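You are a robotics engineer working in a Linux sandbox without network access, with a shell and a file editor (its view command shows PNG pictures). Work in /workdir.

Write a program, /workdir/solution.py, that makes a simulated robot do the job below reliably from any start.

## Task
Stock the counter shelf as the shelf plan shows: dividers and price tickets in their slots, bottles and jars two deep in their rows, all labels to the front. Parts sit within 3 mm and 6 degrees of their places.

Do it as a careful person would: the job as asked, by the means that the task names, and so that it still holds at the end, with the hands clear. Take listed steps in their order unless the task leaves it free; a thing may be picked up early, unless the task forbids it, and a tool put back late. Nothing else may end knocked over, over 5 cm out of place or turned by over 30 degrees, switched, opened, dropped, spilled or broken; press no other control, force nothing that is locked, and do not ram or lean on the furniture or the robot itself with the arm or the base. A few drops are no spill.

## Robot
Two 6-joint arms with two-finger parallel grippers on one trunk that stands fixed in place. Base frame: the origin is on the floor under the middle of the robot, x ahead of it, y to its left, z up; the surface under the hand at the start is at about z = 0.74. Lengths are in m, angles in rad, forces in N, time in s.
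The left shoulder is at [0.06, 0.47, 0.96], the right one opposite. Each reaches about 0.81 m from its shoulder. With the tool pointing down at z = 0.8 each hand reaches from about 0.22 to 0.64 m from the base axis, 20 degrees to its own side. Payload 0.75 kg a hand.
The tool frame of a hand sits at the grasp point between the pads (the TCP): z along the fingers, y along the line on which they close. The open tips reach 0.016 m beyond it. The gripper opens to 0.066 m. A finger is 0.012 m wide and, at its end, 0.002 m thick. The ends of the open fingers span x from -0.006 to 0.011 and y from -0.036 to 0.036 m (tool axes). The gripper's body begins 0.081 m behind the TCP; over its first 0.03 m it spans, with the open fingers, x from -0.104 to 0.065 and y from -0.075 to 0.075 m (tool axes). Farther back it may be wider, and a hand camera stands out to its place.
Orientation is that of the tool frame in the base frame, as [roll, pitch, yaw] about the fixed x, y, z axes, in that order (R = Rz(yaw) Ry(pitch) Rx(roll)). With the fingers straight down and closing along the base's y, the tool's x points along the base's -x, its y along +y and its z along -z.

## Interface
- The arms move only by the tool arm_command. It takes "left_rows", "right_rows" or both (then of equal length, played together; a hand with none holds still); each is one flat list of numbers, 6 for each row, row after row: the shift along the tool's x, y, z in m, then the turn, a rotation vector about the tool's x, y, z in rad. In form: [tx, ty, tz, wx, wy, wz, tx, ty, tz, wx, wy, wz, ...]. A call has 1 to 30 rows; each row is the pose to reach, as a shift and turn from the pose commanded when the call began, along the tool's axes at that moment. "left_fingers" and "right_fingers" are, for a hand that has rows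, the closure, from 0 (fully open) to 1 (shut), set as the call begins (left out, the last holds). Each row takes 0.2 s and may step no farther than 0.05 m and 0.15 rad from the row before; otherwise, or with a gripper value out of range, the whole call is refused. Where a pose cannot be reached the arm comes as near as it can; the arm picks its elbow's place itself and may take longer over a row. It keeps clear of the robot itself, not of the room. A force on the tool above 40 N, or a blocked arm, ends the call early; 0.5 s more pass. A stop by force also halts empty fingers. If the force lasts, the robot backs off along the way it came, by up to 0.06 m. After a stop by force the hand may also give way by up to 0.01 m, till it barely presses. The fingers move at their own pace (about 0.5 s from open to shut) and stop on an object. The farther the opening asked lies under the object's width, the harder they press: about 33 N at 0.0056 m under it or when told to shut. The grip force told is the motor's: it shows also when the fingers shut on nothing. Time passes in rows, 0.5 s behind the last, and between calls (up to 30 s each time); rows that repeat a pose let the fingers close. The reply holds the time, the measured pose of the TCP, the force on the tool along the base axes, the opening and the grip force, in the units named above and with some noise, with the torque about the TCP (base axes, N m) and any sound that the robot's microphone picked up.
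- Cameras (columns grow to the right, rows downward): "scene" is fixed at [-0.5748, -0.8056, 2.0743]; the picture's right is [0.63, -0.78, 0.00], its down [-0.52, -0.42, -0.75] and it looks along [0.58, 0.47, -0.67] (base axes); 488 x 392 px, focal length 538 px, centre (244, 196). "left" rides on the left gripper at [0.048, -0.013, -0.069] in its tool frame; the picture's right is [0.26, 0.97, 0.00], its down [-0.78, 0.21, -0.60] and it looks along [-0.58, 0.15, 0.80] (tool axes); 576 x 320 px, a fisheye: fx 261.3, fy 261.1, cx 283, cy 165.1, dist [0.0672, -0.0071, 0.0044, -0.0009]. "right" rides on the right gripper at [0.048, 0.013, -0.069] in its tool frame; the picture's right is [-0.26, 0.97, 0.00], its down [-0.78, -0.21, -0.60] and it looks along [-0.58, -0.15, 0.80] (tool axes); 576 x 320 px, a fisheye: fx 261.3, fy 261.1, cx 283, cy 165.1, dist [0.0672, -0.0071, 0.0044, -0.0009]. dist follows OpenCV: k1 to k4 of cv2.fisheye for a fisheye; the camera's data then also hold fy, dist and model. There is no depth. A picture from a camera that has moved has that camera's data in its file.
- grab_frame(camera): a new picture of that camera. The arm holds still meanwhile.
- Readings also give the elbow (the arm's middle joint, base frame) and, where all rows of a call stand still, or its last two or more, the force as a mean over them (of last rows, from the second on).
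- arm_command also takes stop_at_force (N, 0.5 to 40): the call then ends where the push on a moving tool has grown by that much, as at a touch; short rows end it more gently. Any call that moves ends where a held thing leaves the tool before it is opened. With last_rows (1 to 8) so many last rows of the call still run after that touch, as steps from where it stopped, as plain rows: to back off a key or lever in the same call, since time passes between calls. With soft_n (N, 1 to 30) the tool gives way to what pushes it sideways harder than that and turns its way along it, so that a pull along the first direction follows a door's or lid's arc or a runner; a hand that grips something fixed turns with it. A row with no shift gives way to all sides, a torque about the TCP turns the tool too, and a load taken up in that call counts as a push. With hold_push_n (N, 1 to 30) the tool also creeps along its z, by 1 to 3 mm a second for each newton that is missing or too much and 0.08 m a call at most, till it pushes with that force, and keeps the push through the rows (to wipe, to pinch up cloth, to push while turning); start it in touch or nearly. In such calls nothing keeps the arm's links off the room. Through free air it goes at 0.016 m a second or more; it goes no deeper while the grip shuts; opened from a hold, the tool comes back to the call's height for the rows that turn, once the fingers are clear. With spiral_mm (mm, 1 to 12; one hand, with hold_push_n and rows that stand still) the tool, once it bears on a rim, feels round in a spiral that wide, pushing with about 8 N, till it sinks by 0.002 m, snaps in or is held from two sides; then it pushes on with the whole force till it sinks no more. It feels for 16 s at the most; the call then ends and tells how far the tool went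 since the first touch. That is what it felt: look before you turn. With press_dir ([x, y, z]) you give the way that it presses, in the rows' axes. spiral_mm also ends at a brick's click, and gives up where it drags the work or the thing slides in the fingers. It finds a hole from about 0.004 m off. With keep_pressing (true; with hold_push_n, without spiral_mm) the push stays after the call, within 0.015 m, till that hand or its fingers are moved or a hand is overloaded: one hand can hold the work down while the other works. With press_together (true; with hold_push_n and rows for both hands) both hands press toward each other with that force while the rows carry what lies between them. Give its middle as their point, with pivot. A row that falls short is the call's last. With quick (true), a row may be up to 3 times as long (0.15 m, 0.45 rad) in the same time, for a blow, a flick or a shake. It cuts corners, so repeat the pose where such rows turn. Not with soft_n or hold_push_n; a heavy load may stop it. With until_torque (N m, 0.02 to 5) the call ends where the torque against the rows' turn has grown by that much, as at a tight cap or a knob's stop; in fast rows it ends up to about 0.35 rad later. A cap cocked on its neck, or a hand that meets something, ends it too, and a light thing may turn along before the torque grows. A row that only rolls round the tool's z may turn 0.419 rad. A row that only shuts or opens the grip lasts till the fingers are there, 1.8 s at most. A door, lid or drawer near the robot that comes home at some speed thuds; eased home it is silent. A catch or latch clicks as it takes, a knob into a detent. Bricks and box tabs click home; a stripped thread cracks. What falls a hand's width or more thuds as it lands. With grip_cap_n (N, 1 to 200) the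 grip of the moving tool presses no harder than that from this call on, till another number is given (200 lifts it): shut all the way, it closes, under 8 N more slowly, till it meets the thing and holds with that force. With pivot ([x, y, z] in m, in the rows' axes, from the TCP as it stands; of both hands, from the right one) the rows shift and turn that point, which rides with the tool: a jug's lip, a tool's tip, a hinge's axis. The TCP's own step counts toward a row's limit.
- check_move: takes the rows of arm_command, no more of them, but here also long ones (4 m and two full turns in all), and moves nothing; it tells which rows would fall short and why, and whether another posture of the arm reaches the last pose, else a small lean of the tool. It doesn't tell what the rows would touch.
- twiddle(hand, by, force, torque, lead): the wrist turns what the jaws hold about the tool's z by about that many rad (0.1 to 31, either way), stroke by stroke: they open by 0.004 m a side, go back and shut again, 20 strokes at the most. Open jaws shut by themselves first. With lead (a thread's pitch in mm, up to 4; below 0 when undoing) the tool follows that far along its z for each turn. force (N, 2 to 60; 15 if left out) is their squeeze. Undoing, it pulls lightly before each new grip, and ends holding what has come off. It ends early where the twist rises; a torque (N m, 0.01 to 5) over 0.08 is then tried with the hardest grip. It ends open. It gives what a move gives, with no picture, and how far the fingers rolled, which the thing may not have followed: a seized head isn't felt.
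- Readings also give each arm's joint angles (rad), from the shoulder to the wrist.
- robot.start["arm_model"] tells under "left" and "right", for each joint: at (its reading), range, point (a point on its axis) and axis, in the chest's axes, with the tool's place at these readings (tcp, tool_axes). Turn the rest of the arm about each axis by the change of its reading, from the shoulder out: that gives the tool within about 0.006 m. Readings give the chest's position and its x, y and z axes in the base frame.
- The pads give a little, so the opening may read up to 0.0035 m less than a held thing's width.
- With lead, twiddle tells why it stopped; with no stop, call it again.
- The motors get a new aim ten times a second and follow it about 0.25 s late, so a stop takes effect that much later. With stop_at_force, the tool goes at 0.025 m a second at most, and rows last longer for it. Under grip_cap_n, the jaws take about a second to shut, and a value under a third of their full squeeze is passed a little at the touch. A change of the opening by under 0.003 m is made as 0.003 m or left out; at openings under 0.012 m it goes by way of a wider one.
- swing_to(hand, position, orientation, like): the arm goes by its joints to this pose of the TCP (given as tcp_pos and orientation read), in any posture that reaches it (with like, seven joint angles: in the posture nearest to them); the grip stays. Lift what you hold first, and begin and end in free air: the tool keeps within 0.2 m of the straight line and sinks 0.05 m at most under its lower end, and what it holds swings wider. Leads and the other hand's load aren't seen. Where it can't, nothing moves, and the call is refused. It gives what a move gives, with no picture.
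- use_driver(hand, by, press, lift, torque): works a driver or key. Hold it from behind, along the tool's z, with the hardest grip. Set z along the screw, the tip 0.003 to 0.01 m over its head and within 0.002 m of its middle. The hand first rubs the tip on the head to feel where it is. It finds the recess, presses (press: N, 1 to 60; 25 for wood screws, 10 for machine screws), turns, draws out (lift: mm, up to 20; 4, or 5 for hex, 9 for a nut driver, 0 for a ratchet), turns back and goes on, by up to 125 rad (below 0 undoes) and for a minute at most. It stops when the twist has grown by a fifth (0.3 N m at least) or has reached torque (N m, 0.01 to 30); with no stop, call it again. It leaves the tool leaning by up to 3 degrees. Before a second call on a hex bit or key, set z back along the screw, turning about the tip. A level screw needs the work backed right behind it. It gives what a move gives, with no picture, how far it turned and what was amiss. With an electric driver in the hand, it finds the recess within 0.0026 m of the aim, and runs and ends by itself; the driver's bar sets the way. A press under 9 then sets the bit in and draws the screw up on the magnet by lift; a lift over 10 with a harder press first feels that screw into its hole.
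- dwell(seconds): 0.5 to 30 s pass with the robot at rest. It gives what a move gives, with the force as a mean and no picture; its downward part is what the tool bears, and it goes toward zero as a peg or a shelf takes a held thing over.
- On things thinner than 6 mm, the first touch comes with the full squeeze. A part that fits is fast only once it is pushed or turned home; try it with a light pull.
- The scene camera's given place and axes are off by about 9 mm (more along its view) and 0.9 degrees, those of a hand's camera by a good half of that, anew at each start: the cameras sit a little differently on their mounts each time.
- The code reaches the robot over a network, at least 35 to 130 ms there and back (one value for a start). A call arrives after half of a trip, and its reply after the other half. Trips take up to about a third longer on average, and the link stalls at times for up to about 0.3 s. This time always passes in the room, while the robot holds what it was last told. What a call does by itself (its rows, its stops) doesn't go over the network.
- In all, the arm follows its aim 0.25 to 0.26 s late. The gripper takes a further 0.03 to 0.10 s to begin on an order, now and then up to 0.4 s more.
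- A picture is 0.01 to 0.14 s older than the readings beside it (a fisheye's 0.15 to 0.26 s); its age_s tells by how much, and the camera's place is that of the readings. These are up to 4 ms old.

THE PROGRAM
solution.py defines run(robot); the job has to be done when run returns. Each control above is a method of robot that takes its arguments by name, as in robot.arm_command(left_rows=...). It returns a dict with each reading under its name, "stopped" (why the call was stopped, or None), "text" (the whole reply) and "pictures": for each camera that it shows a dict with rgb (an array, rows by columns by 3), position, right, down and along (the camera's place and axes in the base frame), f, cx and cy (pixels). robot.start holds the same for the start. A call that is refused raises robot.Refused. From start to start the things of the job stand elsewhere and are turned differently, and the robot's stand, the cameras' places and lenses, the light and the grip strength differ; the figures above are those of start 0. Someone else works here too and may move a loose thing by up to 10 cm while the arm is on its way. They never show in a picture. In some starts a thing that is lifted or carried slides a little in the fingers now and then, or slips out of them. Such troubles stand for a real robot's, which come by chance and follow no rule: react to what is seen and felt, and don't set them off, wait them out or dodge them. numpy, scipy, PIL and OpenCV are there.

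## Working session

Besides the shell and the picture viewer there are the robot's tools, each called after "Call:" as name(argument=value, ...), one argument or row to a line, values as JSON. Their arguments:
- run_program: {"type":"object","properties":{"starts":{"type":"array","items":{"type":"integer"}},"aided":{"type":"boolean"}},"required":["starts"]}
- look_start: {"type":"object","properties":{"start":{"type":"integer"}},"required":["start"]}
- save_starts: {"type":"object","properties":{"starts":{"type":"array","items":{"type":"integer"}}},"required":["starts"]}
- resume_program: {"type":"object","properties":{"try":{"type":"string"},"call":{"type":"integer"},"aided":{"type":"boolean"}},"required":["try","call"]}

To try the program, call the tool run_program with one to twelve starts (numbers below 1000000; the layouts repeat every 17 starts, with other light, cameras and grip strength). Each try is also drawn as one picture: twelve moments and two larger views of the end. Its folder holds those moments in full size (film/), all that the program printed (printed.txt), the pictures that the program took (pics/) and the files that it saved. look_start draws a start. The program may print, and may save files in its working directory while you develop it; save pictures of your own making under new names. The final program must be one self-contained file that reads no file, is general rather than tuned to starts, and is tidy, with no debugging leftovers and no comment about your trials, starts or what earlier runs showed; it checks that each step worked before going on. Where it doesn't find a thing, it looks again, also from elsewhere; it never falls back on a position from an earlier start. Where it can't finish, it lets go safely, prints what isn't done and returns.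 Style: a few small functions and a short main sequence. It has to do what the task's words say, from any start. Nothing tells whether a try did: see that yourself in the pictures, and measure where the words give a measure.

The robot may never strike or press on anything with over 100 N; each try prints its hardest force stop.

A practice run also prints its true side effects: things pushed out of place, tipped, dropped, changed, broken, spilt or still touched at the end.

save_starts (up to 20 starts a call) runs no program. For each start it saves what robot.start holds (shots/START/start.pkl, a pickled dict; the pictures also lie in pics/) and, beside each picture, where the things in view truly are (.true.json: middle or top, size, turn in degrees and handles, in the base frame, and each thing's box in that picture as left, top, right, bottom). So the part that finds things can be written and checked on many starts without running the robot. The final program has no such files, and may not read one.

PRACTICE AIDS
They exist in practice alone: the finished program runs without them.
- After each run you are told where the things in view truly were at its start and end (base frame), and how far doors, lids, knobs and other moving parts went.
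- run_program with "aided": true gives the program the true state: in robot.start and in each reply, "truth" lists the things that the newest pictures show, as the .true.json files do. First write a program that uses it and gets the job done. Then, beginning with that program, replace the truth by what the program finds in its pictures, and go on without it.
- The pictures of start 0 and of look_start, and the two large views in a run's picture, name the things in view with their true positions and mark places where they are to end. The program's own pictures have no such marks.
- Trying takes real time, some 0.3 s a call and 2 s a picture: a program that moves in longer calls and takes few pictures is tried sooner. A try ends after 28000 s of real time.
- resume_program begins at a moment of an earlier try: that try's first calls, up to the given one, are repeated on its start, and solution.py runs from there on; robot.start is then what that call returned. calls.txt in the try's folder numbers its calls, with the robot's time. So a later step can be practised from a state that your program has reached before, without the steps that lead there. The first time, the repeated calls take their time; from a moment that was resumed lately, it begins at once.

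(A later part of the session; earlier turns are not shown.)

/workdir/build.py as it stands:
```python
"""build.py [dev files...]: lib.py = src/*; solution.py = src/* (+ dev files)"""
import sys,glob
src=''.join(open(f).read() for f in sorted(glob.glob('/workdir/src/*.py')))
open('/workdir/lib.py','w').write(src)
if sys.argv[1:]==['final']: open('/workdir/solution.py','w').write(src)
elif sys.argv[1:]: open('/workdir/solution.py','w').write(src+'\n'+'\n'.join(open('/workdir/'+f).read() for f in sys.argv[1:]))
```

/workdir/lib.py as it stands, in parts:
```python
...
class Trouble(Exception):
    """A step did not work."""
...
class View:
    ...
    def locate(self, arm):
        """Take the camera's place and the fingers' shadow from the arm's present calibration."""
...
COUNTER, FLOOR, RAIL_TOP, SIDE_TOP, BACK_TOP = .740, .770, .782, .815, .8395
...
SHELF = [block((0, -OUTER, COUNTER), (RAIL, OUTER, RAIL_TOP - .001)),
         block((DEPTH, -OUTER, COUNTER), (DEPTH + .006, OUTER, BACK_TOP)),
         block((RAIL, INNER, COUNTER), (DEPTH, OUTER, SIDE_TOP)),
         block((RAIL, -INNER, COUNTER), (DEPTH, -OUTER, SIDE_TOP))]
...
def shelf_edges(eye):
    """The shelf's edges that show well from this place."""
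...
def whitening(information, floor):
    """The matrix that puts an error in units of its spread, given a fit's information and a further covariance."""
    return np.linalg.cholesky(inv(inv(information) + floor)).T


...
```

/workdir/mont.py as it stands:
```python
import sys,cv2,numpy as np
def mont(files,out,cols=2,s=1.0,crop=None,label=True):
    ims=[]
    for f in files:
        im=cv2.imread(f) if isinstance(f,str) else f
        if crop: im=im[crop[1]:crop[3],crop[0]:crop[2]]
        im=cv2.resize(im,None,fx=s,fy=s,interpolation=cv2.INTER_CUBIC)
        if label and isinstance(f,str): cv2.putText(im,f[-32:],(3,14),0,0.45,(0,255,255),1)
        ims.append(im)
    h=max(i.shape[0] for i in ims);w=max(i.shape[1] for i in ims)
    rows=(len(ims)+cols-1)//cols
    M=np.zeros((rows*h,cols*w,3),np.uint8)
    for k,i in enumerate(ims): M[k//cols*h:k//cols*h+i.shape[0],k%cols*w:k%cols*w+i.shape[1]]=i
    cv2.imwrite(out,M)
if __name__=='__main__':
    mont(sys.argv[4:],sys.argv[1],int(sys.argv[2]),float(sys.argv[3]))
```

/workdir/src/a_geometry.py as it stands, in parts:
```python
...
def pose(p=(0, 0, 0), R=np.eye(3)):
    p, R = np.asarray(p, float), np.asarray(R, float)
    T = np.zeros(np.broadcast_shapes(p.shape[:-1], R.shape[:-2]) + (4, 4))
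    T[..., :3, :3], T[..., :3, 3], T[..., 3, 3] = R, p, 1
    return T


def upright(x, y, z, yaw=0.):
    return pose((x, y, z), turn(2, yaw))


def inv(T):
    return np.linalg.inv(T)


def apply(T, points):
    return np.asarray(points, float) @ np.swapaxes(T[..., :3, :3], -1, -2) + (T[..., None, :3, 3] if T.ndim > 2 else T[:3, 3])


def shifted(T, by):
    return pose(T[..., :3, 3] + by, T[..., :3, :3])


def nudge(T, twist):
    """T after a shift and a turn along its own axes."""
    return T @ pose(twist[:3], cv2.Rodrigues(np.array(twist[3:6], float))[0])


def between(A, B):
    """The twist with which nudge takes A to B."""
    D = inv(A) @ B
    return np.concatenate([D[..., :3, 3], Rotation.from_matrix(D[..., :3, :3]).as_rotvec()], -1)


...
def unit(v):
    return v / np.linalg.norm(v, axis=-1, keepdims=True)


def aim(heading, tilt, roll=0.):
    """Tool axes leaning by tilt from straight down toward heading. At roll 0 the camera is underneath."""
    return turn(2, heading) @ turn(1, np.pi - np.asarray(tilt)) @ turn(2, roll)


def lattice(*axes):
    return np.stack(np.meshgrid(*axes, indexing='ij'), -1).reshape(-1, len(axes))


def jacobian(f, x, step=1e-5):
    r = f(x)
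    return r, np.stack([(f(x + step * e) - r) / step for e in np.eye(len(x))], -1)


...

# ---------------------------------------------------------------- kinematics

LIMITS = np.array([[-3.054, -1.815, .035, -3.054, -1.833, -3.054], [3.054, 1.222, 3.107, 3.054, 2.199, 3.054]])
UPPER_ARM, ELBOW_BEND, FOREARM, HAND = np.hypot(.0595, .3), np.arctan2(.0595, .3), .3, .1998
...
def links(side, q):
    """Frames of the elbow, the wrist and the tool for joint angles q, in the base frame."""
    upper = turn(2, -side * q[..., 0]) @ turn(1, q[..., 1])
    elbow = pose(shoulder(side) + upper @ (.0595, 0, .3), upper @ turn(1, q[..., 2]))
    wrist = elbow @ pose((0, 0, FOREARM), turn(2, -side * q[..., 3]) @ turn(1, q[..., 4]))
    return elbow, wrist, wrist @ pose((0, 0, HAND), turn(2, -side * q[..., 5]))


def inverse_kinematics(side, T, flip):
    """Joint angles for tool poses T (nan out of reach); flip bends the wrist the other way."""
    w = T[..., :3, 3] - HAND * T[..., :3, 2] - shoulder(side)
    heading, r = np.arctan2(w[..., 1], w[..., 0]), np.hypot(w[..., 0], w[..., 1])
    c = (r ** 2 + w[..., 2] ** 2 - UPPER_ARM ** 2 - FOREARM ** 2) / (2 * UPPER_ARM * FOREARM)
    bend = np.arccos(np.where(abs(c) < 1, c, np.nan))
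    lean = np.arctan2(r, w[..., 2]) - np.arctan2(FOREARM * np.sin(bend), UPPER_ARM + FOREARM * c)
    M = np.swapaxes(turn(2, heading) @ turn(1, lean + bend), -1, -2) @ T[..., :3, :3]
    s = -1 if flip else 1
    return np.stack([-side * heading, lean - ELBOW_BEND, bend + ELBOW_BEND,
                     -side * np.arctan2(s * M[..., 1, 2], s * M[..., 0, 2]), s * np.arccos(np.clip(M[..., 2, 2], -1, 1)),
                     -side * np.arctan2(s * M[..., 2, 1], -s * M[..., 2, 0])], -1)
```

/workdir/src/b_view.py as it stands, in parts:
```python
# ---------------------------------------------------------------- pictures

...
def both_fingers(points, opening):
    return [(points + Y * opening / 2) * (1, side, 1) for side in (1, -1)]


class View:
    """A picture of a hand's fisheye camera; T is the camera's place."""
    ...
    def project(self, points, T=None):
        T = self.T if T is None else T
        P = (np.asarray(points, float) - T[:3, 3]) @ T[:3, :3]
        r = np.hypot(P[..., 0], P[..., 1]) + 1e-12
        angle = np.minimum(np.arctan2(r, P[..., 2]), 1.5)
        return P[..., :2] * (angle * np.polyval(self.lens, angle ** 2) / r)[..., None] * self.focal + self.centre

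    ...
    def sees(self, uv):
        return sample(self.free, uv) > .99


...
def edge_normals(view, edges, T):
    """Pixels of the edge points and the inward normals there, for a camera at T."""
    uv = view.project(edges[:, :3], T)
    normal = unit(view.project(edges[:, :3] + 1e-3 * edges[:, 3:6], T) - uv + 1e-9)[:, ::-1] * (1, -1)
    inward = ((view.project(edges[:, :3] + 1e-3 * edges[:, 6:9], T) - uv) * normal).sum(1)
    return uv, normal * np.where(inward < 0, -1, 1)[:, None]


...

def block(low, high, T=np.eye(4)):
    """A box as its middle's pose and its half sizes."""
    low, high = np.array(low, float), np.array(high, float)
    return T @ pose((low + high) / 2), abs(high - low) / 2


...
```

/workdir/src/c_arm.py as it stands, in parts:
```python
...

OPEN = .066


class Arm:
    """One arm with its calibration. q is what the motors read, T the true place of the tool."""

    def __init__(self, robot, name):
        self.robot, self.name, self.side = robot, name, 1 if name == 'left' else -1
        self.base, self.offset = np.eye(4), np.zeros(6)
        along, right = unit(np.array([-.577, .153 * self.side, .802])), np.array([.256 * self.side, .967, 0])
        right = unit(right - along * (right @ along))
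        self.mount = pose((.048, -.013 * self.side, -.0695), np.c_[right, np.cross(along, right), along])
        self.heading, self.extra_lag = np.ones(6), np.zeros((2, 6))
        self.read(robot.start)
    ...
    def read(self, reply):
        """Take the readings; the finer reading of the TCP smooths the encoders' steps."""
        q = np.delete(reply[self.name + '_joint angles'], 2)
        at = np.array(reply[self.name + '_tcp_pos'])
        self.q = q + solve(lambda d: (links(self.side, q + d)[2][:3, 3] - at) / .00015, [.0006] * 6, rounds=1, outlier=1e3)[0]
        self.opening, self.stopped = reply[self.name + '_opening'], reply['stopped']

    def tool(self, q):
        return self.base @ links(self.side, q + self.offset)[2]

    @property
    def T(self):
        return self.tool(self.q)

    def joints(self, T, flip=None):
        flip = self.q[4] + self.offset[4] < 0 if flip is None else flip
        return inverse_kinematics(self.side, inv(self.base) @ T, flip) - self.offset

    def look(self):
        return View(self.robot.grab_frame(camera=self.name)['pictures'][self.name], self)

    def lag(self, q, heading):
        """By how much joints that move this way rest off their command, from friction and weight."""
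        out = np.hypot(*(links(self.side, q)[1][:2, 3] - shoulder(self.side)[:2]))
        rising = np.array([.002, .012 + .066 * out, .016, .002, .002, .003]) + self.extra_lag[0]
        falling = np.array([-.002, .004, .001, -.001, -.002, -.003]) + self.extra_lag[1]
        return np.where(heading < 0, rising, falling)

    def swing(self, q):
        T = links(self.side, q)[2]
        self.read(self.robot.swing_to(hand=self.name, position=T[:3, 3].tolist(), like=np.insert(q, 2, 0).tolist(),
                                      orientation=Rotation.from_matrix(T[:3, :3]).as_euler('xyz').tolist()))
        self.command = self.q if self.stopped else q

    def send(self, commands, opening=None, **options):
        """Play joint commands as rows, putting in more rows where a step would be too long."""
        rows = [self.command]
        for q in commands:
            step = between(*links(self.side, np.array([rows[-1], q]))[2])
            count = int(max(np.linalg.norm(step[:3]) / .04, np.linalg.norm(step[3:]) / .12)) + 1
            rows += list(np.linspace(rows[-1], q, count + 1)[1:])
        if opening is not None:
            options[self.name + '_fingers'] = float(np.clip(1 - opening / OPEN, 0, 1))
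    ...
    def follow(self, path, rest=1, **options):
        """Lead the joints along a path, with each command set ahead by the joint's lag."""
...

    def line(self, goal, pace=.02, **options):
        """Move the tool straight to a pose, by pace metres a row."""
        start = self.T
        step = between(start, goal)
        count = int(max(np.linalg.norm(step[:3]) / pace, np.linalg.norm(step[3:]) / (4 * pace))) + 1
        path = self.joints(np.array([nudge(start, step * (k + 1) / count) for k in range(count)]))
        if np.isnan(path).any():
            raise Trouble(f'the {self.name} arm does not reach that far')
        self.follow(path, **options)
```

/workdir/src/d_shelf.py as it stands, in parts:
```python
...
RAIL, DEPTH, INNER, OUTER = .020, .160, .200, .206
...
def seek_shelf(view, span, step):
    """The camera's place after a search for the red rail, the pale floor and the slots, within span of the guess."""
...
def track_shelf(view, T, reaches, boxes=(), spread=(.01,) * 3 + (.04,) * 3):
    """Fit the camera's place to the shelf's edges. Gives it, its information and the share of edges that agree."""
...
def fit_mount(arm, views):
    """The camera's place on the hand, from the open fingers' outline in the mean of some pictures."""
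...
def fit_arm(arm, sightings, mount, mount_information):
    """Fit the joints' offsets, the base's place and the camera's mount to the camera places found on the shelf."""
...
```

View /workdir/tmp/a.png

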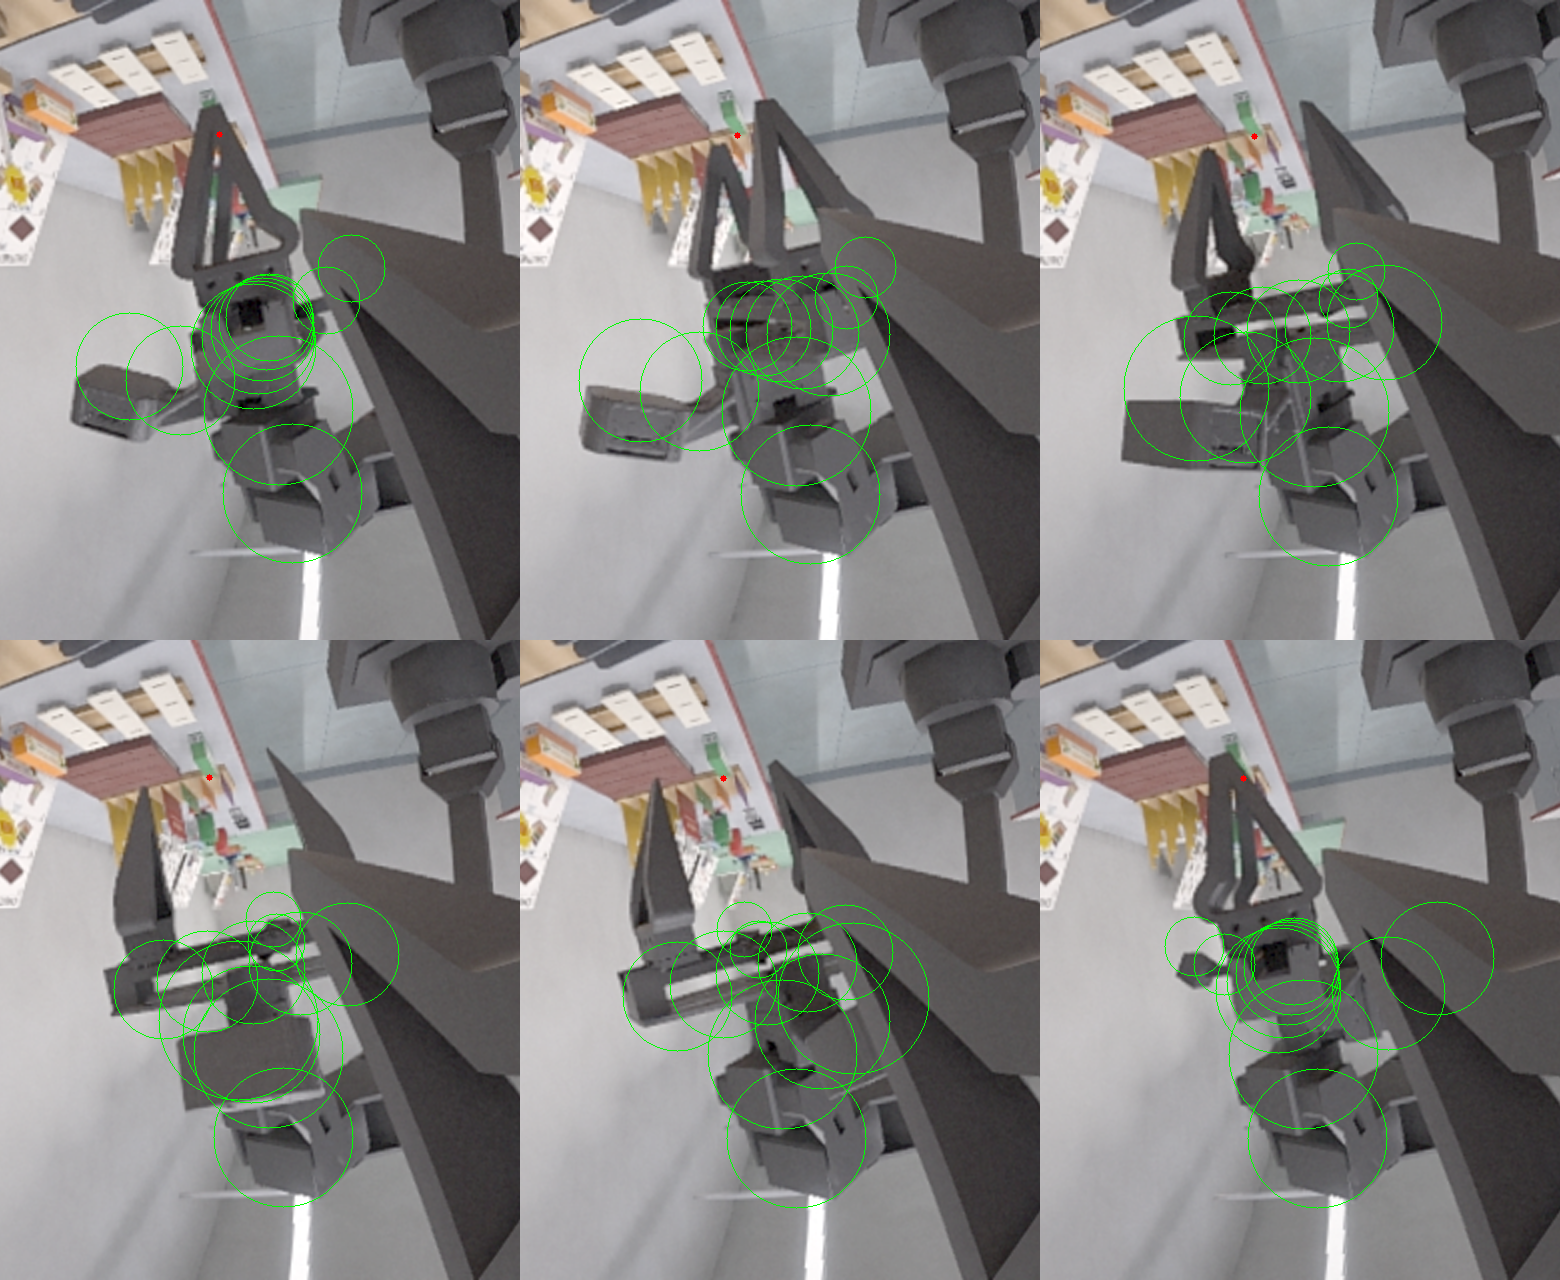

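```bash
cd /workdir && python3 - <<'E'
import re
s=open('src/a_geometry.py').read()
s=s.replace('''def inverse_kinematics(side, T, flip):
    """Joint angles for tool poses T (nan out of reach); flip bends the wrist the other way."""''','''def inverse_kinematics(side, T):
    """Joint angles for tool poses T, with the elbow up and the wrist bent forward; nan out of reach."""''')
s=s.replace('''    s = -1 if flip else 1
    return np.stack([-side * heading, lean - ELBOW_BEND, bend + ELBOW_BEND,
                     -side * np.arctan2(s * M[..., 1, 2], s * M[..., 0, 2]), s * np.arccos(np.clip(M[..., 2, 2], -1, 1)),
                     -side * np.arctan2(s * M[..., 2, 1], -s * M[..., 2, 0])], -1)''','''    return np.stack([-side * heading, lean - ELBOW_BEND, bend + ELBOW_BEND, -side * np.arctan2(M[..., 1, 2], M[..., 0, 2]),
                     np.arccos(np.clip(M[..., 2, 2], -1, 1)), -side * np.arctan2(M[..., 2, 1], -M[..., 2, 0])], -1)''')
s=s.replace('''# ---------------------------------------------------------------- kinematics
''','''# ---------------------------------------------------------------- solids

def block(low, high, T=np.eye(4)):
    """A solid is its middle's pose, its half sizes and a radius that is added round about its z."""
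    low, high = np.array(low, float), np.array(high, float)
    return T @ pose((low + high) / 2), abs(high - low) / 2, 0.


def column(radius, low, high, T):
    return T @ pose((0, 0, (low + high) / 2)), np.array([0, 0, (high - low) / 2]), radius


def distance(points, solid):
    T, half, radius = solid
    d = abs((points - T[:3, 3]) @ T[:3, :3]) - half
    side = np.hypot(np.maximum(d[..., 0], 0), np.maximum(d[..., 1], 0)) - radius
    return np.hypot(np.maximum(side, 0), np.maximum(d[..., 2], 0)) + np.minimum(np.maximum(side, d[..., 2]), 0)


def hidden(eye, points, solids):
    """Which points lie behind one of the solids, as seen from eye."""
    out = np.zeros(len(points), bool)
    for T, half, radius in solids:
        start = apply(inv(T), eye)
        way = apply(inv(T), points) - start + 1e-12
        a, b = (-half - (radius, radius, 0) - start) / way, (half + (radius, radius, 0) - start) / way
        enter, leave = np.minimum(a, b), np.maximum(a, b)
        if radius:
            flat = (way[:, :2] ** 2).sum(1)
            mid = -(way[:, :2] @ start[:2]) / flat
            spread = np.sqrt(np.maximum(mid ** 2 - (start[:2] @ start[:2] - radius ** 2) / flat, 0))
            enter[:, 0], leave[:, 0] = mid - spread, mid + spread
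        enter, leave = enter.max(1), leave.min(1)
        out |= (enter < leave) & (leave > 0) & (enter < 1 - .002 / np.linalg.norm(way, axis=1))
    return out


# ---------------------------------------------------------------- kinematics
''')
open('src/a_geometry.py','w').write(s)
s=open('src/b_view.py').read()
s=s[:s.index('def block(')]
open('src/b_view.py','w').write(s)
s=open('src/c_arm.py').read()
s=s.replace('''    def joints(self, T, flip=None):
        flip = self.q[4] + self.offset[4] < 0 if flip is None else flip
        return inverse_kinematics(self.side, inv(self.base) @ T, flip) - self.offset
''','''    @property
    def shoulder(self):
        return apply(self.base, shoulder(self.side))

    def joints(self, T):
        return inverse_kinematics(self.side, inv(self.base) @ T) - self.offset

    def drawn_in(self, T, stretch=.595):
        """Tool poses moved level toward the shoulder as far as it takes to bring them within reach."""
        w = T[..., :3, 3] - HAND * T[..., :3, 2] - self.shoulder
        out = np.hypot(w[..., 0], w[..., 1])
        too_far = np.maximum(out - np.sqrt(np.maximum(stretch ** 2 - w[..., 2] ** 2, 0)), 0)
        return shifted(T, -w * (1, 1, 0) * (too_far / out)[..., None])

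    def balls(self, q, opening):
        """Middles and radii of balls that fill the fingers, the hand and the forearm."""
        elbow, wrist, tool = (self.base @ T for T in links(self.side, q + self.offset))
        local = np.vstack([*both_fingers(FINGER_BALLS[:, :3], opening), HAND_BALLS[:, :3] * (1, self.side, 1)])
        forearm = apply(elbow, np.outer(np.linspace(.05, FOREARM, 7), Z))
        return np.concatenate([apply(tool, local), forearm], -2), np.r_[FINGER_BALLS[:, 3], FINGER_BALLS[:, 3], HAND_BALLS[:, 3], [.04] * 7]

    def clearance(self, q, opening, solids):
        points, radii = self.balls(q, opening)
        return np.min([(distance(points, solid) - radii).min(-1) for solid in solids], 0)
''')
s=s.replace('''OPEN = .066
''','''OPEN = .066
# Balls (x, y, z, radius) in the tool frame: along a finger's two ridges and its knuckle, and in the left hand's body.
FINGER_BALLS = np.array([(x, 1 + .22 * d, 15 - d, 1.5 + .2 * d) for d in (0, 3, 7, 12, 18, 25, 34, 45, 58)
                         for x in (8, -.14 * d)] + [(17, 14, -53, 13), (10, 14, -70, 14), (-13, 14, -62, 14)]) / 1000
HAND_BALLS = np.array([(0, y, -102, 26) for y in (-54, -27, 0, 27, 54)] + [(52, -13, -82, 15), (36, -13, -95, 13)]
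                      + [(-80, y, -118, 27) for y in (-14, 14)] + [(-48, 0, -125, 26), (0, 0, -150, 42), (0, 0, -200, 45)]) / 1000


def comfort(q):
    """How far joint angles keep from their limits, a straight elbow and a straight wrist; -1 out of reach."""
    margins = np.concatenate([q - LIMITS[0] - .08, LIMITS[1] - q - .08, q[..., 2:3] - ELBOW_BEND - .18, q[..., 4:5] - .18], -1)
    return np.nan_to_num(margins.min(-1), nan=-1)
''')
open('src/c_arm.py','w').write(s)
E
python3 build.py; cat > tmp/design.py <<'E'
import sys;sys.path.insert(0,'/workdir')
from lib import *
import pickle
np.set_printoptions(precision=2,suppress=True,linewidth=160)
class Rb: pass
rb=Rb();rb.start=pickle.load(open('/workdir/shots/0/start.pkl','rb'));pic=rb.start['pictures']['left']
LAY=[(.43,-.12),(.435,.08),(.535,.03),(.46,-.155),(.41,-.05)]
UNK=[block((-.3,-.7,.7),(.5,.7,.85)),block((0,.2,.7),(.5,.7,.945)),block((.2,-.6,.7),(.5,.7,1.05))]
cands=lattice(np.radians([-60,-40,-20,0,20,40,60]),np.radians([0,15,30,45,60]),np.radians([-40,0,40,140,180,220]))
def viewpose(a,c):
    R=aim(-a.side*c[0],c[1],c[2]*a.side);ray=R@unit(np.array([-.33,.09*a.side,.94]))
    cam=np.array([.06,.05*a.side,FLOOR])-ray*(1.03-FLOOR)/-ray[2]
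    return a.drawn_in(pose(cam-R@a.mount[:3,3],R),.585)
def params(a,q):
    def f(x):
        return nudge(a.base,x[5:11])@links(a.side,q+np.r_[0,x[:5]])[2]
    return f
INFO={};WORK={}
for L in LAY:
  for h in('left','right'):
    a=Arm(rb,h);a.base=upright(-L[0],-L[1],0);out=[]
    for c in cands:
        T=viewpose(a,c);q=a.joints(T)
        if comfort(q)<.1 or abs(q[3])>2 or a.clearance(q,OPEN,UNK)<.025 or abs(T[1,3])>.3: out.append(None);continue
        a.q=q;v=View(pic,a);E=shelf_edges(v.T[:3,3]);ok=v.sees(v.project(E[:,:3]))&~hidden(v.T[:3,3],E[:,:3],SHELF)
        if ok.mean()<.5 or np.linalg.norm(v.T[:3,3]-[.08,0,.77])>.42: out.append(None);continue
        E=E[ok];uv,n=edge_normals(v,E,v.T);_,J=jacobian(lambda x:((v.project(E[:,:3],nudge(v.T,x))-uv)*n).sum(1)*2,np.zeros(6))
        Jq=jacobian(lambda d:between(v.T,a.tool(q+d)@a.mount),np.zeros(6))[1]
        W=whitening(J.T@J/4,Jq@Jq.T*.0005**2+np.diag([.0002]*3+[.0005]*3)**2);f=params(a,q)
        A=W@jacobian(lambda x:between(v.T,nudge(f(x)@a.mount,x[11:])),np.zeros(17))[1];out.append(A.T@A)
    INFO[L,h]=out;rng=np.random.default_rng(0);B=[]
    while len(B)<40:
        T=pose([rng.uniform(-.15,.25),a.side*rng.uniform(-.1,.4),rng.uniform(.8,.95)],aim(-a.side*rng.uniform(-.5,1.4),rng.uniform(0,1.1),rng.choice([0,0,np.pi])));q=a.joints(T)
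        if comfort(q)>0: f=params(a,q);B.append(jacobian(lambda x:between(T,f(x))*[1,1,1,.1,.1,.1],np.zeros(17))[1])
    WORK[L,h]=np.mean([b.T@b for b in B],0)
P0=np.diag(1/np.array([.01,.01,.05,.05,.05]+[.2,.2,.003,.0005,.0005,.2]+[.0004]*3+[.004]*3)**2)
def cost(S): return [np.sqrt(np.trace(WORK[k]@np.linalg.inv(P0+sum(I[i] for i in S if I[i] is not None)))) for k,I in INFO.items()]
good=[i for i in range(len(cands)) if sum(I[i] is not None for I in INFO.values())>=9];print(len(good))
S=[]
for n in range(10):
    S.append(min(good,key=lambda i:np.mean(cost(S+[i])) if i not in S else 9))
    for r in range(len(S)): S[r]=min(good,key=lambda i:np.mean(cost(S[:r]+[i]+S[r+1:])) if i not in S[:r]+S[r+1:] else 9)
    print(n+1,np.array(cost(S))*1e3)
    if n in(5,7,9): print(sorted(np.degrees(cands[S]).round().astype(int).tolist(),key=lambda c:(c[2],c[0])))
E
export OMP_NUM_THREADS=1 OPENBLAS_NUM_THREADS=1; python3 tmp/design.py
```

```text
72
1 [9.8  7.66 7.84 9.31 7.27 7.76 9.33 7.19 9.41 8.79]
2 [1.76 1.62 1.63 1.73 1.6  1.61 1.66 1.63 1.72 1.67]
3 [1.18 1.06 1.07 1.14 1.05 1.07 1.17 1.05 1.13 1.11]
4 [1.04 0.95 0.95 1.   0.93 0.94 1.03 1.05 0.99 0.98]
5 [0.95 0.87 0.88 0.92 0.85 0.86 0.94 0.96 0.91 0.89]
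6 [0.87 0.81 0.82 0.85 0.78 0.79 0.87 0.89 0.85 0.83]
[[60, 30, -40], [-60, 0, 40], [20, 60, 180], [-60, 15, 220], [-20, 60, 220], [60, 45, 220]]
7 [0.8  0.77 0.77 0.78 0.74 0.74 0.87 0.83 0.79 0.78]
8 [0.77 0.72 0.73 0.75 0.71 0.71 0.87 0.77 0.75 0.74]
[[60, 30, -40], [-60, 0, 40], [60, 15, 40], [-20, 60, 180], [20, 60, 180], [-60, 15, 220], [-40, 60, 220], [60, 45, 220]]
9 [0.75 0.7  0.7  0.72 0.69 0.69 0.82 0.74 0.72 0.71]
10 [0.72 0.68 0.69 0.7  0.67 0.67 0.78 0.7  0.7  0.7 ]
[[60, 30, -40], [-60, 0, 40], [40, 15, 40], [60, 15, 40], [-20, 60, 180], [0, 60, 180], [20, 60, 180], [-60, 15, 220], [-40, 60, 220], [60, 45, 220]]
```

```bash
cd /workdir && python3 - <<'E'
s=open('src/c_arm.py').read()
s=s[:s.index('    def line(')]
s+='''    def straight(self, q, goal):
        """Joint angles along the tool's straight way from q to a pose."""
        start = self.tool(q)
        step = between(start, goal)
        count = int(max(np.linalg.norm(step[:3]) / .004, np.linalg.norm(step[3:]) / .03)) + 2
        return self.joints(np.array([nudge(start, step * t) for t in np.linspace(0, 1, count)]))

    def paced(self, path, pace):
        """The path in rows that each move the tool by about pace."""
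        T = self.tool(path)
        step = between(T[:-1], T[1:])
        size = np.max([np.linalg.norm(step[:, :3], axis=1), np.linalg.norm(step[:, 3:], axis=1) / 3, abs(np.diff(path, axis=0)).max(1) / 4], 0)
        length = np.r_[0, np.cumsum(size + 1e-9)]
        at = np.linspace(0, length[-1], int(length[-1] / pace) + 2)[1:]
        return np.stack([np.interp(at, length, joint) for joint in path.T], 1)

    def line(self, goal, pace=.02, **options):
        path = self.straight(self.q, goal)
        if np.isnan(path).any():
            raise Trouble(f'the {self.name} arm does not reach that far')
        self.follow(self.paced(path, pace), **options)

    def route(self, start, goal, solids, opening=OPEN):
        """Legs of a clear way between two postures, over the top where need be; None if there is none."""
        ends = self.tool(np.array([start, goal]))
        margin = min(.025, self.clearance(np.array([start, goal]), opening, solids).min() - .003)
        for height in np.arange(ends[:, 2, 3].min(), 1.25, .03):
            tops = self.drawn_in(shifted(ends, np.outer(np.maximum(height - ends[:, 2, 3], 0), Z)), .602)
            up, down = self.straight(start, tops[0]), self.straight(goal, tops[1])[::-1]
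            across = np.linspace(up[-1], down[0], 30)
            legs = [leg for leg in (up, across, down) if not abs(leg[-1] - leg[0]).max() < .01]
            whole = np.vstack([up, across, down])
            if (comfort(whole).min() > -.1 and abs(np.diff(whole, axis=0)).max() < .3
                    and self.clearance(whole, opening, solids).min() > margin):
                return legs + [goal[None].repeat(2, 0)] * (not legs)
        return None

    def go(self, goal, solids, **options):
        legs = self.route(self.q, goal, solids, self.opening)
        if legs is None:
            raise Trouble(f'the {self.name} arm finds no clear way')
        self.follow(np.vstack([self.paced(leg, .036) for leg in legs]), **options)

    def look_from(self, eye, point, solids):
        """Take a picture of point with the camera as near to eye as the arm gets."""
        eye, point = np.array(eye, float), np.array(point, float)
        R = aim(*np.radians(lattice(np.arange(-180, 180, 10), np.arange(0, 91, 7.5), (0, 180))).T)
        T = self.drawn_in(pose(eye - R @ self.mount[:3, 3], R))
        q, eyes = self.joints(T), (T @ self.mount)[:, :3, 3]
        off_centre = np.linalg.norm(unit(point - eyes) - R @ unit(np.array([-.48, .13 * self.side, .87])), axis=1)
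        cost = (4 * off_centre ** 2 + np.linalg.norm(eyes - eye, axis=1) / np.linalg.norm(eye - point)
                + .04 * abs(q - self.q).sum(1) + .1 * np.maximum(abs(q[:, 3]) - 1.5, 0))
        fit = np.flatnonzero((comfort(q) > 0) & (off_centre < .4))
        fit = fit[self.clearance(q[fit], OPEN, solids) > .015]
        for k in fit[np.argsort(cost[fit])][:6]:
            if self.route(self.q, q[k], solids, self.opening):
                self.go(q[k], solids, rest=2, opening=OPEN)
                return self.look()
        raise Trouble(f'the {self.name} arm finds no place to look from')

    def park(self, solids):
        self.go(self.joints(self.base @ pose((.24, .47 * self.side, 1.06), aim(0, 0))), solids)


'''
open('src/c_arm.py','w').write(s)
s=open('src/d_shelf.py').read()
s+='''def unsurveyed():
    """Room that the goods and the posters may fill, for as long as they have not been looked at."""
    return [block((-.3, -.8, .7), (.6, .8, .85)), block((0, .2, .7), (.6, .8, .945)), block((.25, -.8, .7), (.6, .15, 1.02))]


def first_sighting(arm, view, span):
    """The best fit of the shelf in a view; the slots repeat, so the lanes beside the best guess are tried as well."""
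    if span > .1:
        view.T = seek_shelf(view, span, .008)
    guess = seek_shelf(view, .04, .003)
    fits = [track_shelf(view, shifted(guess, Y * shift), (8, 8, 6, 4, 3, 2, 2)) for shift in ((0, -.08, .08) if span > .1 else (0,))]
    return max(fits, key=lambda fit: fit[2])


def find_shelf(arm):
    """Set the arm's base roughly, from a picture taken high over the counter."""
    for x, y, heading in (.36, .06, -.3), (.42, -.02, -.6), (.32, .16, 0), (.44, .14, -.3):
        T = arm.drawn_in(pose((x, y * arm.side, 1.08), aim(heading * arm.side, .75, np.pi)))
        arm.swing(inverse_kinematics(arm.side, T))
        arm.send([arm.command], OPEN)
        arm.base = upright(-.48, 0, 0)
        view = arm.look()
        T, _, share = first_sighting(arm, view, .2)
        if share > .7:
            tool, seen = arm.T @ arm.mount, T @ inv(arm.T @ arm.mount)
            ahead = apply(inv(seen), (DEPTH / 2, 0, FLOOR))
            arm.base = shifted(arm.base, ((DEPTH / 2, 0, FLOOR) - ahead) * (1, 1, 0))
            return view
    raise Trouble(f'the {arm.name} camera does not find the shelf')


def calibrate(arm):
    """Look at the shelf in many postures, and fit the arm's model to what is seen."""
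    views = [find_shelf(arm)]
    for heading, tilt, roll in np.radians([(60, 45, 220), (20, 60, 180), (-20, 60, 180), (-40, 60, 220), (-60, 15, 220),
                                           (-60, 0, 40), (60, 15, 40), (60, 30, -40)]):
        R = aim(-heading * arm.side, tilt, roll * arm.side)
        ray = R @ (-.33, .09 * arm.side, .94)
        eye = np.array([.06, .05 * arm.side, FLOOR]) - ray * .26 / -ray[2]
        for lift in (0, .03, .06):
            q = arm.joints(arm.drawn_in(pose(eye + lift * Z - R @ arm.mount[:3, 3], R), .585))
            if comfort(q) > 0 and arm.clearance(q, OPEN, unsurveyed()) > .03 and arm.route(arm.q, q, unsurveyed()):
                arm.go(q, unsurveyed(), rest=2)
                views.append(arm.look())
                break
    mount, information = fit_mount(arm, views)
    arm.mount, sightings = mount, {}
    for view in views + views:
        view.locate(arm)
        T, H, share = track_shelf(view, view.T, (6, 4, 3, 2, 2)) if len(sightings) > 3 else first_sighting(arm, view, .04)
        if share > .72:
            sightings[view] = view.q, T, H
            errors = fit_arm(arm, list(sightings.values()), mount, information)
    if len(sightings) < 5 or np.median(errors) > 2:
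        raise Trouble(f'the {arm.name} arm cannot be calibrated on the shelf')
    print(arm.name, len(views), len(sightings), errors.round(1), (inv(arm.base)[:3, 3] * 1e3).round(1), np.degrees(arm.offset).round(1))  # DEV
    return views


'''
s=s.replace("            tool, seen = arm.T @ arm.mount, T @ inv(arm.T @ arm.mount)\n","            seen = T @ inv(arm.T @ arm.mount)\n")
open('src/d_shelf.py','w').write(s)
E
cat > dev/rec.py <<'E'
import pickle, traceback, time
np.set_printoptions(precision=4, suppress=True, linewidth=200)
LOG = []
NOTES = []


class Recorder:
    def __init__(self, robot):
        self.robot, self.start, self.Refused = robot, robot.start, robot.Refused
        self.keep('start', {}, robot.start)

    def keep(self, name, args, reply):
        r = dict(reply)
        r['pictures'] = {k: {a: b for a, b in p.items() if a != 'rgb'} for k, p in (reply.get('pictures') or {}).items()}
        LOG.append((name, args, r))

    def __getattr__(self, name):
        def call(**args):
            try:
                reply = getattr(self.robot, name)(**args)
            except self.robot.Refused as e:
                LOG.append((name, args, {'refused': str(e)}))
                raise
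            self.keep(name, dict(args), reply)
            if reply.get('stopped'):
                print('STOP', len(LOG) - 1, reply['stopped'][:90])
            return reply
        return call


def note(tag, **what):
    NOTES.append(dict(what, tag=tag, call=len(LOG) - 1))


def arm_state(a):
    return {k: v for k, v in vars(a).items() if k in ('name', 'base', 'offset', 'mount', 'q', 'opening', 'command', 'heading', 'extra_lag')}


def recorded(main):
    def run(robot):
        try:
            main(Recorder(robot))
        except Exception:
            print(traceback.format_exc()[-900:])
        finally:
            pickle.dump((LOG, NOTES), open('log.pkl', 'wb'))
    return run

E
cat > dev/survey.py <<'E'
@recorded
def run(robot):
    arms = L, R = Arm(robot, 'left'), Arm(robot, 'right')
    for a in arms:
        T = a.T.copy(); T[2, 3] = max(T[2, 3], 1.06)
        a.swing(a.joints(T))
    for a in arms:
        a.swing(a.joints(pose((.24, .47 * a.side, 1.06), aim(0, 0))))
    U = unsurveyed()
    def shot(a, tag, eye, point):
        try:
            a.look_from(eye, point, U); note(tag, arm=arm_state(a))
        except Trouble as e: print(tag, e)
    calibrate(R); note('cal', arm=arm_state(R))
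    shot(R, 'tickets', (-.2, -.03, 1.03), (-.1, -.03, .78))
    shot(R, 'jars', (-.03, -.36, 1.15), (.03, -.36, .82))
    shot(R, 'jars2', (-.2, -.38, 1.02), (.0, -.36, .80))
    shot(R, 'jars3', (.0, -.52, 1.02), (.05, -.36, .80))
    R.park(U)
    calibrate(L); note('cal', arm=arm_state(L))
    shot(L, 'tickets', (-.2, .03, 1.03), (-.1, .03, .78))
    shot(L, 'rack', (-.05, .32, 1.10), (0, .32, .79))
    shot(L, 'rack2', (-.17, .32, .98), (0, .32, .79))
    shot(L, 'bottles', (.1, .33, 1.2), (.2, .33, .9))
    shot(L, 'bottles2', (-.05, .36, 1.02), (.2, .33, .83))
    L.park(U)
    robot.grab_frame(camera='scene')
    print('t', LOG[-2][2]['time'])
E
cat > off.py <<'E'
"""offline helpers"""
from lib import *
import pickle,glob,json,os
from mont import mont
np.set_printoptions(precision=4,suppress=True,linewidth=200)
class Run:
    def __init__(s,d):
        s.dir=d if d.startswith('/') else '/workdir/runs/'+d;s.log,s.notes=pickle.load(open(s.dir+'/log.pkl','rb'));s.start=s.log[0][2]
        s.first=0
    def picture(s,n,name):
        p=dict(s.log[n][2]['pictures'][name]);p['rgb']=cv2.imread(f'{s.dir}/pics/{n+s.first:03d}_{name}.png')[...,::-1].copy();return p
    def arm(s,state):
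        a=Arm(s,state['name']);vars(a).update(state);return a
    def view(s,note,key='arm'):
        a=s.arm(note[key]);n=note['call']
        while a.name not in s.log[n][2].get('pictures',{}): n-=1
        v=View(s.picture(n,a.name),a);v.call=n;return v
    def tagged(s,tag,name=None): return [n for n in s.notes if n['tag']==tag and (name is None or n['arm']['name']==name)]
def bgr(v,s=1,gamma=1):
    im=(255*(v.rgb[...,::-1].clip(0,255)/255)**gamma).astype(np.uint8)
    return cv2.resize(im,None,fx=s,fy=s,interpolation=cv2.INTER_CUBIC) if s!=1 else np.ascontiguousarray(im)
def dots(im,uv,s=1,c=(0,255,0),r=1):
    for u in np.reshape(uv,(-1,2)): cv2.circle(im,tuple(np.int32((u+.5)*s).tolist()),r,c,-1)
    return im
def truth(start):
    T={}
    for f in glob.glob(f'/workdir/shots/{start%17}/pics/*.true.json'):
        for t in json.load(open(f))['things']: T[(t['name'],tuple(t['centre']))]=t
    return list(T.values())
E
python3 build.py dev/rec.py dev/survey.py && cat > tmp/fake.py <<'E'
import sys;sys.path.insert(0,'/workdir')
from off import *
import lib,time
class Fake:
    Refused=ValueError
    def __init__(s):
        s.start=pickle.load(open('/workdir/shots/0/start.pkl','rb'));s.n=0
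rb=Fake()
def send(self,commands,opening=None,**o): rb.n+=len(commands);self.q=self.command=commands[-1]+self.lag(commands[-1],self.heading)
Arm.send=send;Arm.look=lambda s:s.T@s.mount
for Lx in [(.43,-.12),(.435,.08),(.535,.03),(.46,-.155),(.41,-.05)]:
    U=unsurveyed();rb.n=0;t=time.time()
    for h,shots in(('right',[((-.2,-.03,1.03),(-.1,-.03,.78)),((-.03,-.36,1.15),(.03,-.36,.82)),((-.2,-.38,1.02),(0,-.36,.8)),((0,-.52,1.02),(.05,-.36,.8))]),('left',[((-.2,.03,1.03),(-.1,.03,.78)),((-.05,.32,1.1),(0,.32,.79)),((-.17,.32,.98),(0,.32,.79)),((.1,.33,1.2),(.2,.33,.9)),((-.05,.36,1.02),(.2,.33,.83))])):
        a=Arm(rb,h);a.base=upright(-Lx[0],-Lx[1],0)
        for e,p in shots:
            try: T=a.look_from(e,p,U);print(int(np.linalg.norm(T[:3,3]-e)*1e3),a.q[3:].round(1),end=' ')
            except Trouble as x: print(x,end=' ')
        a.park(U)
    print(rb.n,time.time()-t)
E
export OMP_NUM_THREADS=1 OPENBLAS_NUM_THREADS=1; python3 tmp/fake.py
```

```text
0 [0.1 1.4 0.6] 0 [-0.3  1.9 -0.8] 0 [ 0.2  1.  -0.6] 0 [ 0.1  1.3 -1.8] 12 [-0.9  1.7 -1.5] 0 [-0.6  1.6 -1.3] 0 [-0.2  0.9  0.8] 0 [-0.7  1.4 -2.1] 0 [-0.2  0.7  0.4] 189 0.06999826431274414
8 [0.1 1.8 1. ] 0 [-0.2  2.1 -0.5] 0 [-0.1  1.   0.4] 0 [1.5 1.1 0.8] 0 [0.1 1.4 0.6] 0 [-0.2  1.8 -0.4] 0 [-0.   0.8  0.1] 0 [-0.5  1.  -2.3] 0 [ 0.2  0.7 -0.5] 176 0.06088542938232422
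7 [0.  1.7 0.8] 0 [-0.5  2.  -1.3] 0 [-0.   0.9  0. ] 0 [ 0.1  1.4 -1.4] 0 [0.1 1.7 0.5] 0 [-0.2  2.1 -0.4] 0 [-0.1  0.8  0.2] 0 [-0.5  1.2 -2.4] 0 [ 0.1  0.8 -0.3] 165 0.061632394790649414
0 [0.1 1.4 0.5] 0 [-0.3  1.9 -0.9] 0 [ 0.2  1.  -0.8] 0 [ 0.1  1.4 -1.8] 27 [-0.9  1.5 -1.6] 0 [-0.7  1.5 -1.4] 0 [-0.2  0.9  0.8] 0 [-0.6  1.3 -2.3] 0 [-0.2  0.8  0.4] 195 0.06424617767333984
0 [0.1 1.4 0.7] 0 [-0.2  2.  -0.5] 0 [ 0.   1.  -0.2] 0 [ 0.1  1.2 -1.6] 0 [0.1 1.7 0.8] 0 [-0.   1.9 -0.1] 0 [-0.2  0.8  0.7] 0 [-0.7  1.2 -2. ] 0 [-0.1  0.7  0.2] 153 0.06218695640563965
```

Call:
run_program(
  starts=[19,20,28],
)

```text
start 19: the program ran to its end; ended at 157 s after 69 calls; force stops 0; side effects: none; picture: runs/007_start19/film.png
truly, at the start (base frame, m): shelf divider middle [0.362, 0.271, 0.778], turned -6.0 degrees; shelf divider middle [0.358, 0.233, 0.778], turned -6.0 degrees; shelf divider middle [0.354, 0.195, 0.778], turned -6.0 degrees; shelf divider middle [0.35, 0.158, 0.778], turned -6.0 degrees; herb price ticket middle [0.359, -0.047, 0.772], turned -90.0 degrees; cheese price ticket middle [0.359, -0.13, 0.772], turned -90.0 degrees; coriander price ticket middle [0.358, -0.213, 0.772], turned -90.0 degrees; tandoori price ticket middle [0.358, -0.296, 0.772], turned -90.0 degrees; coriander sauce bottle middle [0.614, 0.132, 0.842], turned -22.0 degrees; coriander sauce bottle middle [0.656, 0.068, 0.842], turned -67.0 degrees; coriander sauce bottle middle [0.678, 0.174, 0.842], turned -107.0 degrees; coriander sauce bottle middle [0.72, 0.11, 0.842], turned -37.0 degrees; herb dip jar middle [0.405, -0.482, 0.788], turned -104.0 degrees; tandoori dip jar middle [0.427, -0.563, 0.788], turned -59.0 degrees; cheese dip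 jar middle [0.487, -0.46, 0.788], turned -34.0 degrees; herb dip jar middle [0.509, -0.54, 0.788], turned -69.0 degrees
truly, at the end (base frame, m): shelf divider middle [0.362, 0.271, 0.778], turned -6.0 degrees; shelf divider middle [0.358, 0.233, 0.778], turned -6.0 degrees; shelf divider middle [0.354, 0.195, 0.778], turned -6.0 degrees; shelf divider middle [0.35, 0.158, 0.778], turned -6.0 degrees; herb price ticket middle [0.359, -0.047, 0.772], turned -90.0 degrees; cheese price ticket middle [0.359, -0.13, 0.772], turned -90.0 degrees; coriander price ticket middle [0.358, -0.213, 0.772], turned -90.0 degrees; tandoori price ticket middle [0.358, -0.296, 0.772], turned -90.0 degrees; coriander sauce bottle middle [0.614, 0.132, 0.842], turned -22.0 degrees; coriander sauce bottle middle [0.656, 0.068, 0.842], turned -67.0 degrees; coriander sauce bottle middle [0.678, 0.174, 0.842], turned -107.0 degrees; coriander sauce bottle middle [0.72, 0.11, 0.842], turned -37.0 degrees; herb dip jar middle [0.405, -0.482, 0.788], turned -104.0 degrees; tandoori dip jar middle [0.427, -0.563, 0.788], turned -59.0 degrees; cheese dip jar middle [0.487, -0.46, 0.788], turned -34.0 degrees; herb dip jar middle [0.509, -0.54, 0.788], turned -69.0 degrees
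right 9 9 [0.4 0.7 0.6 0.6 0.7 0.5 0.4 0.3 0.6] [ 432.6 -128.5    0.1] [ 0.  -0.1  0.1 -1.4  0.1  2.5]
left 9 9 [0.2 0.3 0.3 0.3 0.2 0.6 0.6 0.6 0.3] [ 430.2 -120.4   -0.6] [ 0.   0.2 -0.3 -1.6  1.8  0.9]
t 156.7

start 20: the program ran to its end; ended at 155 s after 69 calls; force stops 0; side effects: none; picture: runs/007_start20/film.png
truly, at the start (base frame, m): shelf divider middle [0.418, 0.457, 0.778], turned 0.0 degrees; shelf divider middle [0.417, 0.419, 0.778], turned 0.0 degrees; shelf divider middle [0.417, 0.381, 0.778], turned 0.0 degrees; shelf divider middle [0.417, 0.343, 0.778], turned 0.0 degrees; herb price ticket middle [0.309, 0.169, 0.772], turned -75.0 degrees; cheese price ticket middle [0.329, 0.088, 0.772], turned -75.0 degrees; coriander price ticket middle [0.35, 0.008, 0.772], turned -75.0 degrees; tandoori price ticket middle [0.371, -0.072, 0.772], turned -75.0 degrees; coriander sauce bottle middle [0.565, 0.456, 0.842], turned -63.0 degrees; coriander sauce bottle middle [0.555, 0.381, 0.842], turned -108.0 degrees; coriander sauce bottle middle [0.64, 0.446, 0.842], turned -148.0 degrees; coriander sauce bottle middle [0.63, 0.371, 0.842], turned -78.0 degrees; herb dip jar middle [0.407, -0.211, 0.788], turned -139.0 degrees; tandoori dip jar middle [0.379, -0.29, 0.788], turned -94.0 degrees; cheese dip jar middle [0.487, -0.239, 0.788], turned -69.0 degrees; herb dip jar middle [0.459, -0.318, 0.788], turned -104.0 degrees
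truly, at the end (base frame, m): shelf divider middle [0.418, 0.457, 0.778], turned 0.0 degrees; shelf divider middle [0.417, 0.419, 0.778], turned 0.0 degrees; shelf divider middle [0.417, 0.381, 0.778], turned 0.0 degrees; shelf divider middle [0.417, 0.343, 0.778], turned 0.0 degrees; herb price ticket middle [0.309, 0.169, 0.772], turned -75.0 degrees; cheese price ticket middle [0.329, 0.088, 0.772], turned -75.0 degrees; coriander price ticket middle [0.35, 0.008, 0.772], turned -75.0 degrees; tandoori price ticket middle [0.371, -0.072, 0.772], turned -75.0 degrees; coriander sauce bottle middle [0.565, 0.456, 0.842], turned -63.0 degrees; coriander sauce bottle middle [0.555, 0.381, 0.842], turned -108.0 degrees; coriander sauce bottle middle [0.64, 0.446, 0.842], turned -148.0 degrees; coriander sauce bottle middle [0.63, 0.371, 0.842], turned -78.0 degrees; herb dip jar middle [0.407, -0.211, 0.788], turned -139.0 degrees; tandoori dip jar middle [0.379, -0.29, 0.788], turned -94.0 degrees; cheese dip jar middle [0.487, -0.239, 0.788], turned -69.0 degrees; herb dip jar middle [0.459, -0.318, 0.788], turned -104.0 degrees
right 9 9 [0.6 0.5 0.7 0.3 0.2 1.1 0.5 0.4 0.4] [437.1  63.6  -1.4] [ 0.   0.3  0.2 -4.4  1.5 -1.6]
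left 9 9 [0.2 0.2 0.2 0.4 0.3 0.7 0.6 0.2 0.4] [441.2  79.8  -0.2] [ 0.  -0.  -0.  -1.9 -1.9 -1.7]
t 155.1

start 28: the program ran to its end; ended at 162 s after 70 calls; force stops 0; side effects: none; picture: runs/007_start28/film.png
truly, at the start (base frame, m): shelf divider middle [0.54, 0.442, 0.778], turned -1.0 degrees; shelf divider middle [0.54, 0.404, 0.778], turned -1.0 degrees; shelf divider middle [0.54, 0.366, 0.778], turned -1.0 degrees; shelf divider middle [0.539, 0.328, 0.778], turned -1.0 degrees; herb price ticket middle [0.467, 0.182, 0.772], turned -92.0 degrees; cheese price ticket middle [0.463, 0.099, 0.772], turned -92.0 degrees; coriander price ticket middle [0.459, 0.016, 0.772], turned -92.0 degrees; tandoori price ticket middle [0.456, -0.067, 0.772], turned -92.0 degrees; coriander sauce bottle middle [0.711, 0.402, 0.842], turned -76.0 degrees; coriander sauce bottle middle [0.684, 0.331, 0.842], turned -121.0 degrees; coriander sauce bottle middle [0.782, 0.375, 0.842], turned -161.0 degrees; coriander sauce bottle middle [0.755, 0.304, 0.842], turned -91.0 degrees; herb dip jar middle [0.497, -0.273, 0.788], turned -136.0 degrees; tandoori dip jar middle [0.473, -0.353, 0.788], turned -91.0 degrees; cheese dip jar middle [0.578, -0.296, 0.788], turned -66.0 degrees; herb dip jar middle [0.555, -0.377, 0.788], turned -101.0 degrees
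truly, at the end (base frame, m): shelf divider middle [0.54, 0.442, 0.778], turned -1.0 degrees; shelf divider middle [0.54, 0.404, 0.778], turned -1.0 degrees; shelf divider middle [0.54, 0.366, 0.778], turned -1.0 degrees; shelf divider middle [0.539, 0.328, 0.778], turned -1.0 degrees; herb price ticket middle [0.467, 0.182, 0.772], turned -92.0 degrees; cheese price ticket middle [0.463, 0.099, 0.772], turned -92.0 degrees; coriander price ticket middle [0.459, 0.016, 0.772], turned -92.0 degrees; tandoori price ticket middle [0.456, -0.067, 0.772], turned -92.0 degrees; coriander sauce bottle middle [0.711, 0.402, 0.842], turned -76.0 degrees; coriander sauce bottle middle [0.684, 0.331, 0.842], turned -121.0 degrees; coriander sauce bottle middle [0.782, 0.375, 0.842], turned -161.0 degrees; coriander sauce bottle middle [0.755, 0.304, 0.842], turned -91.0 degrees; herb dip jar middle [0.497, -0.273, 0.788], turned -136.0 degrees; tandoori dip jar middle [0.473, -0.353, 0.788], turned -91.0 degrees; cheese dip jar middle [0.578, -0.296, 0.788], turned -66.0 degrees; herb dip jar middle [0.555, -0.377, 0.788], turned -101.0 degrees
right 9 9 [0.6 0.8 0.5 0.6 0.6 0.7 0.7 0.6 0.3] [531.   32.5  -1. ] [ 0.   0.1 -0.5  2.3 -1.4  1.8]
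left 9 9 [0.8 0.3 0.7 0.6 0.7 0.6 0.7 0.9 0.6] [531.7  30.7  -2.2] [ 0.   0.2  0.2 -2.   0.4 -1. ]
t 161.9
```

```bash
cd /workdir
python3 - <<'E'
from off import *
r=Run('007_start20')
mont([bgr(r.view(n)) for n in r.notes if n['tag']!='cal'],'tmp/a.png',3,1)
E
```

```text
[ WARN:0@0.199] global loadsave.cpp:275 findDecoder imread_('/workdir/runs/007_start20/pics/030_right.png'): can't open/read file: check file path/integrity
Traceback (most recent call last):
  File "<stdin>", line 3, in <module>
  File "/workdir/off.py", line 17, in view
    v=View(s.picture(n,a.name),a);v.call=n;return v
           ~~~~~~~~~^^^^^^^^^^
  File "/workdir/off.py", line 11, in picture
    p=dict(s.log[n][2]['pictures'][name]);p['rgb']=cv2.imread(f'{s.dir}/pics/{n+s.first:03d}_{name}.png')[...,::-1].copy();return p
                                                   ~~~~~~~~~~~~~~~~~~~~~~~~~~~~~~~~~~~~~~~~~~~~~~~~~~~~~~^^^^^^^^^^
TypeError: 'NoneType' object is not subscriptable
```

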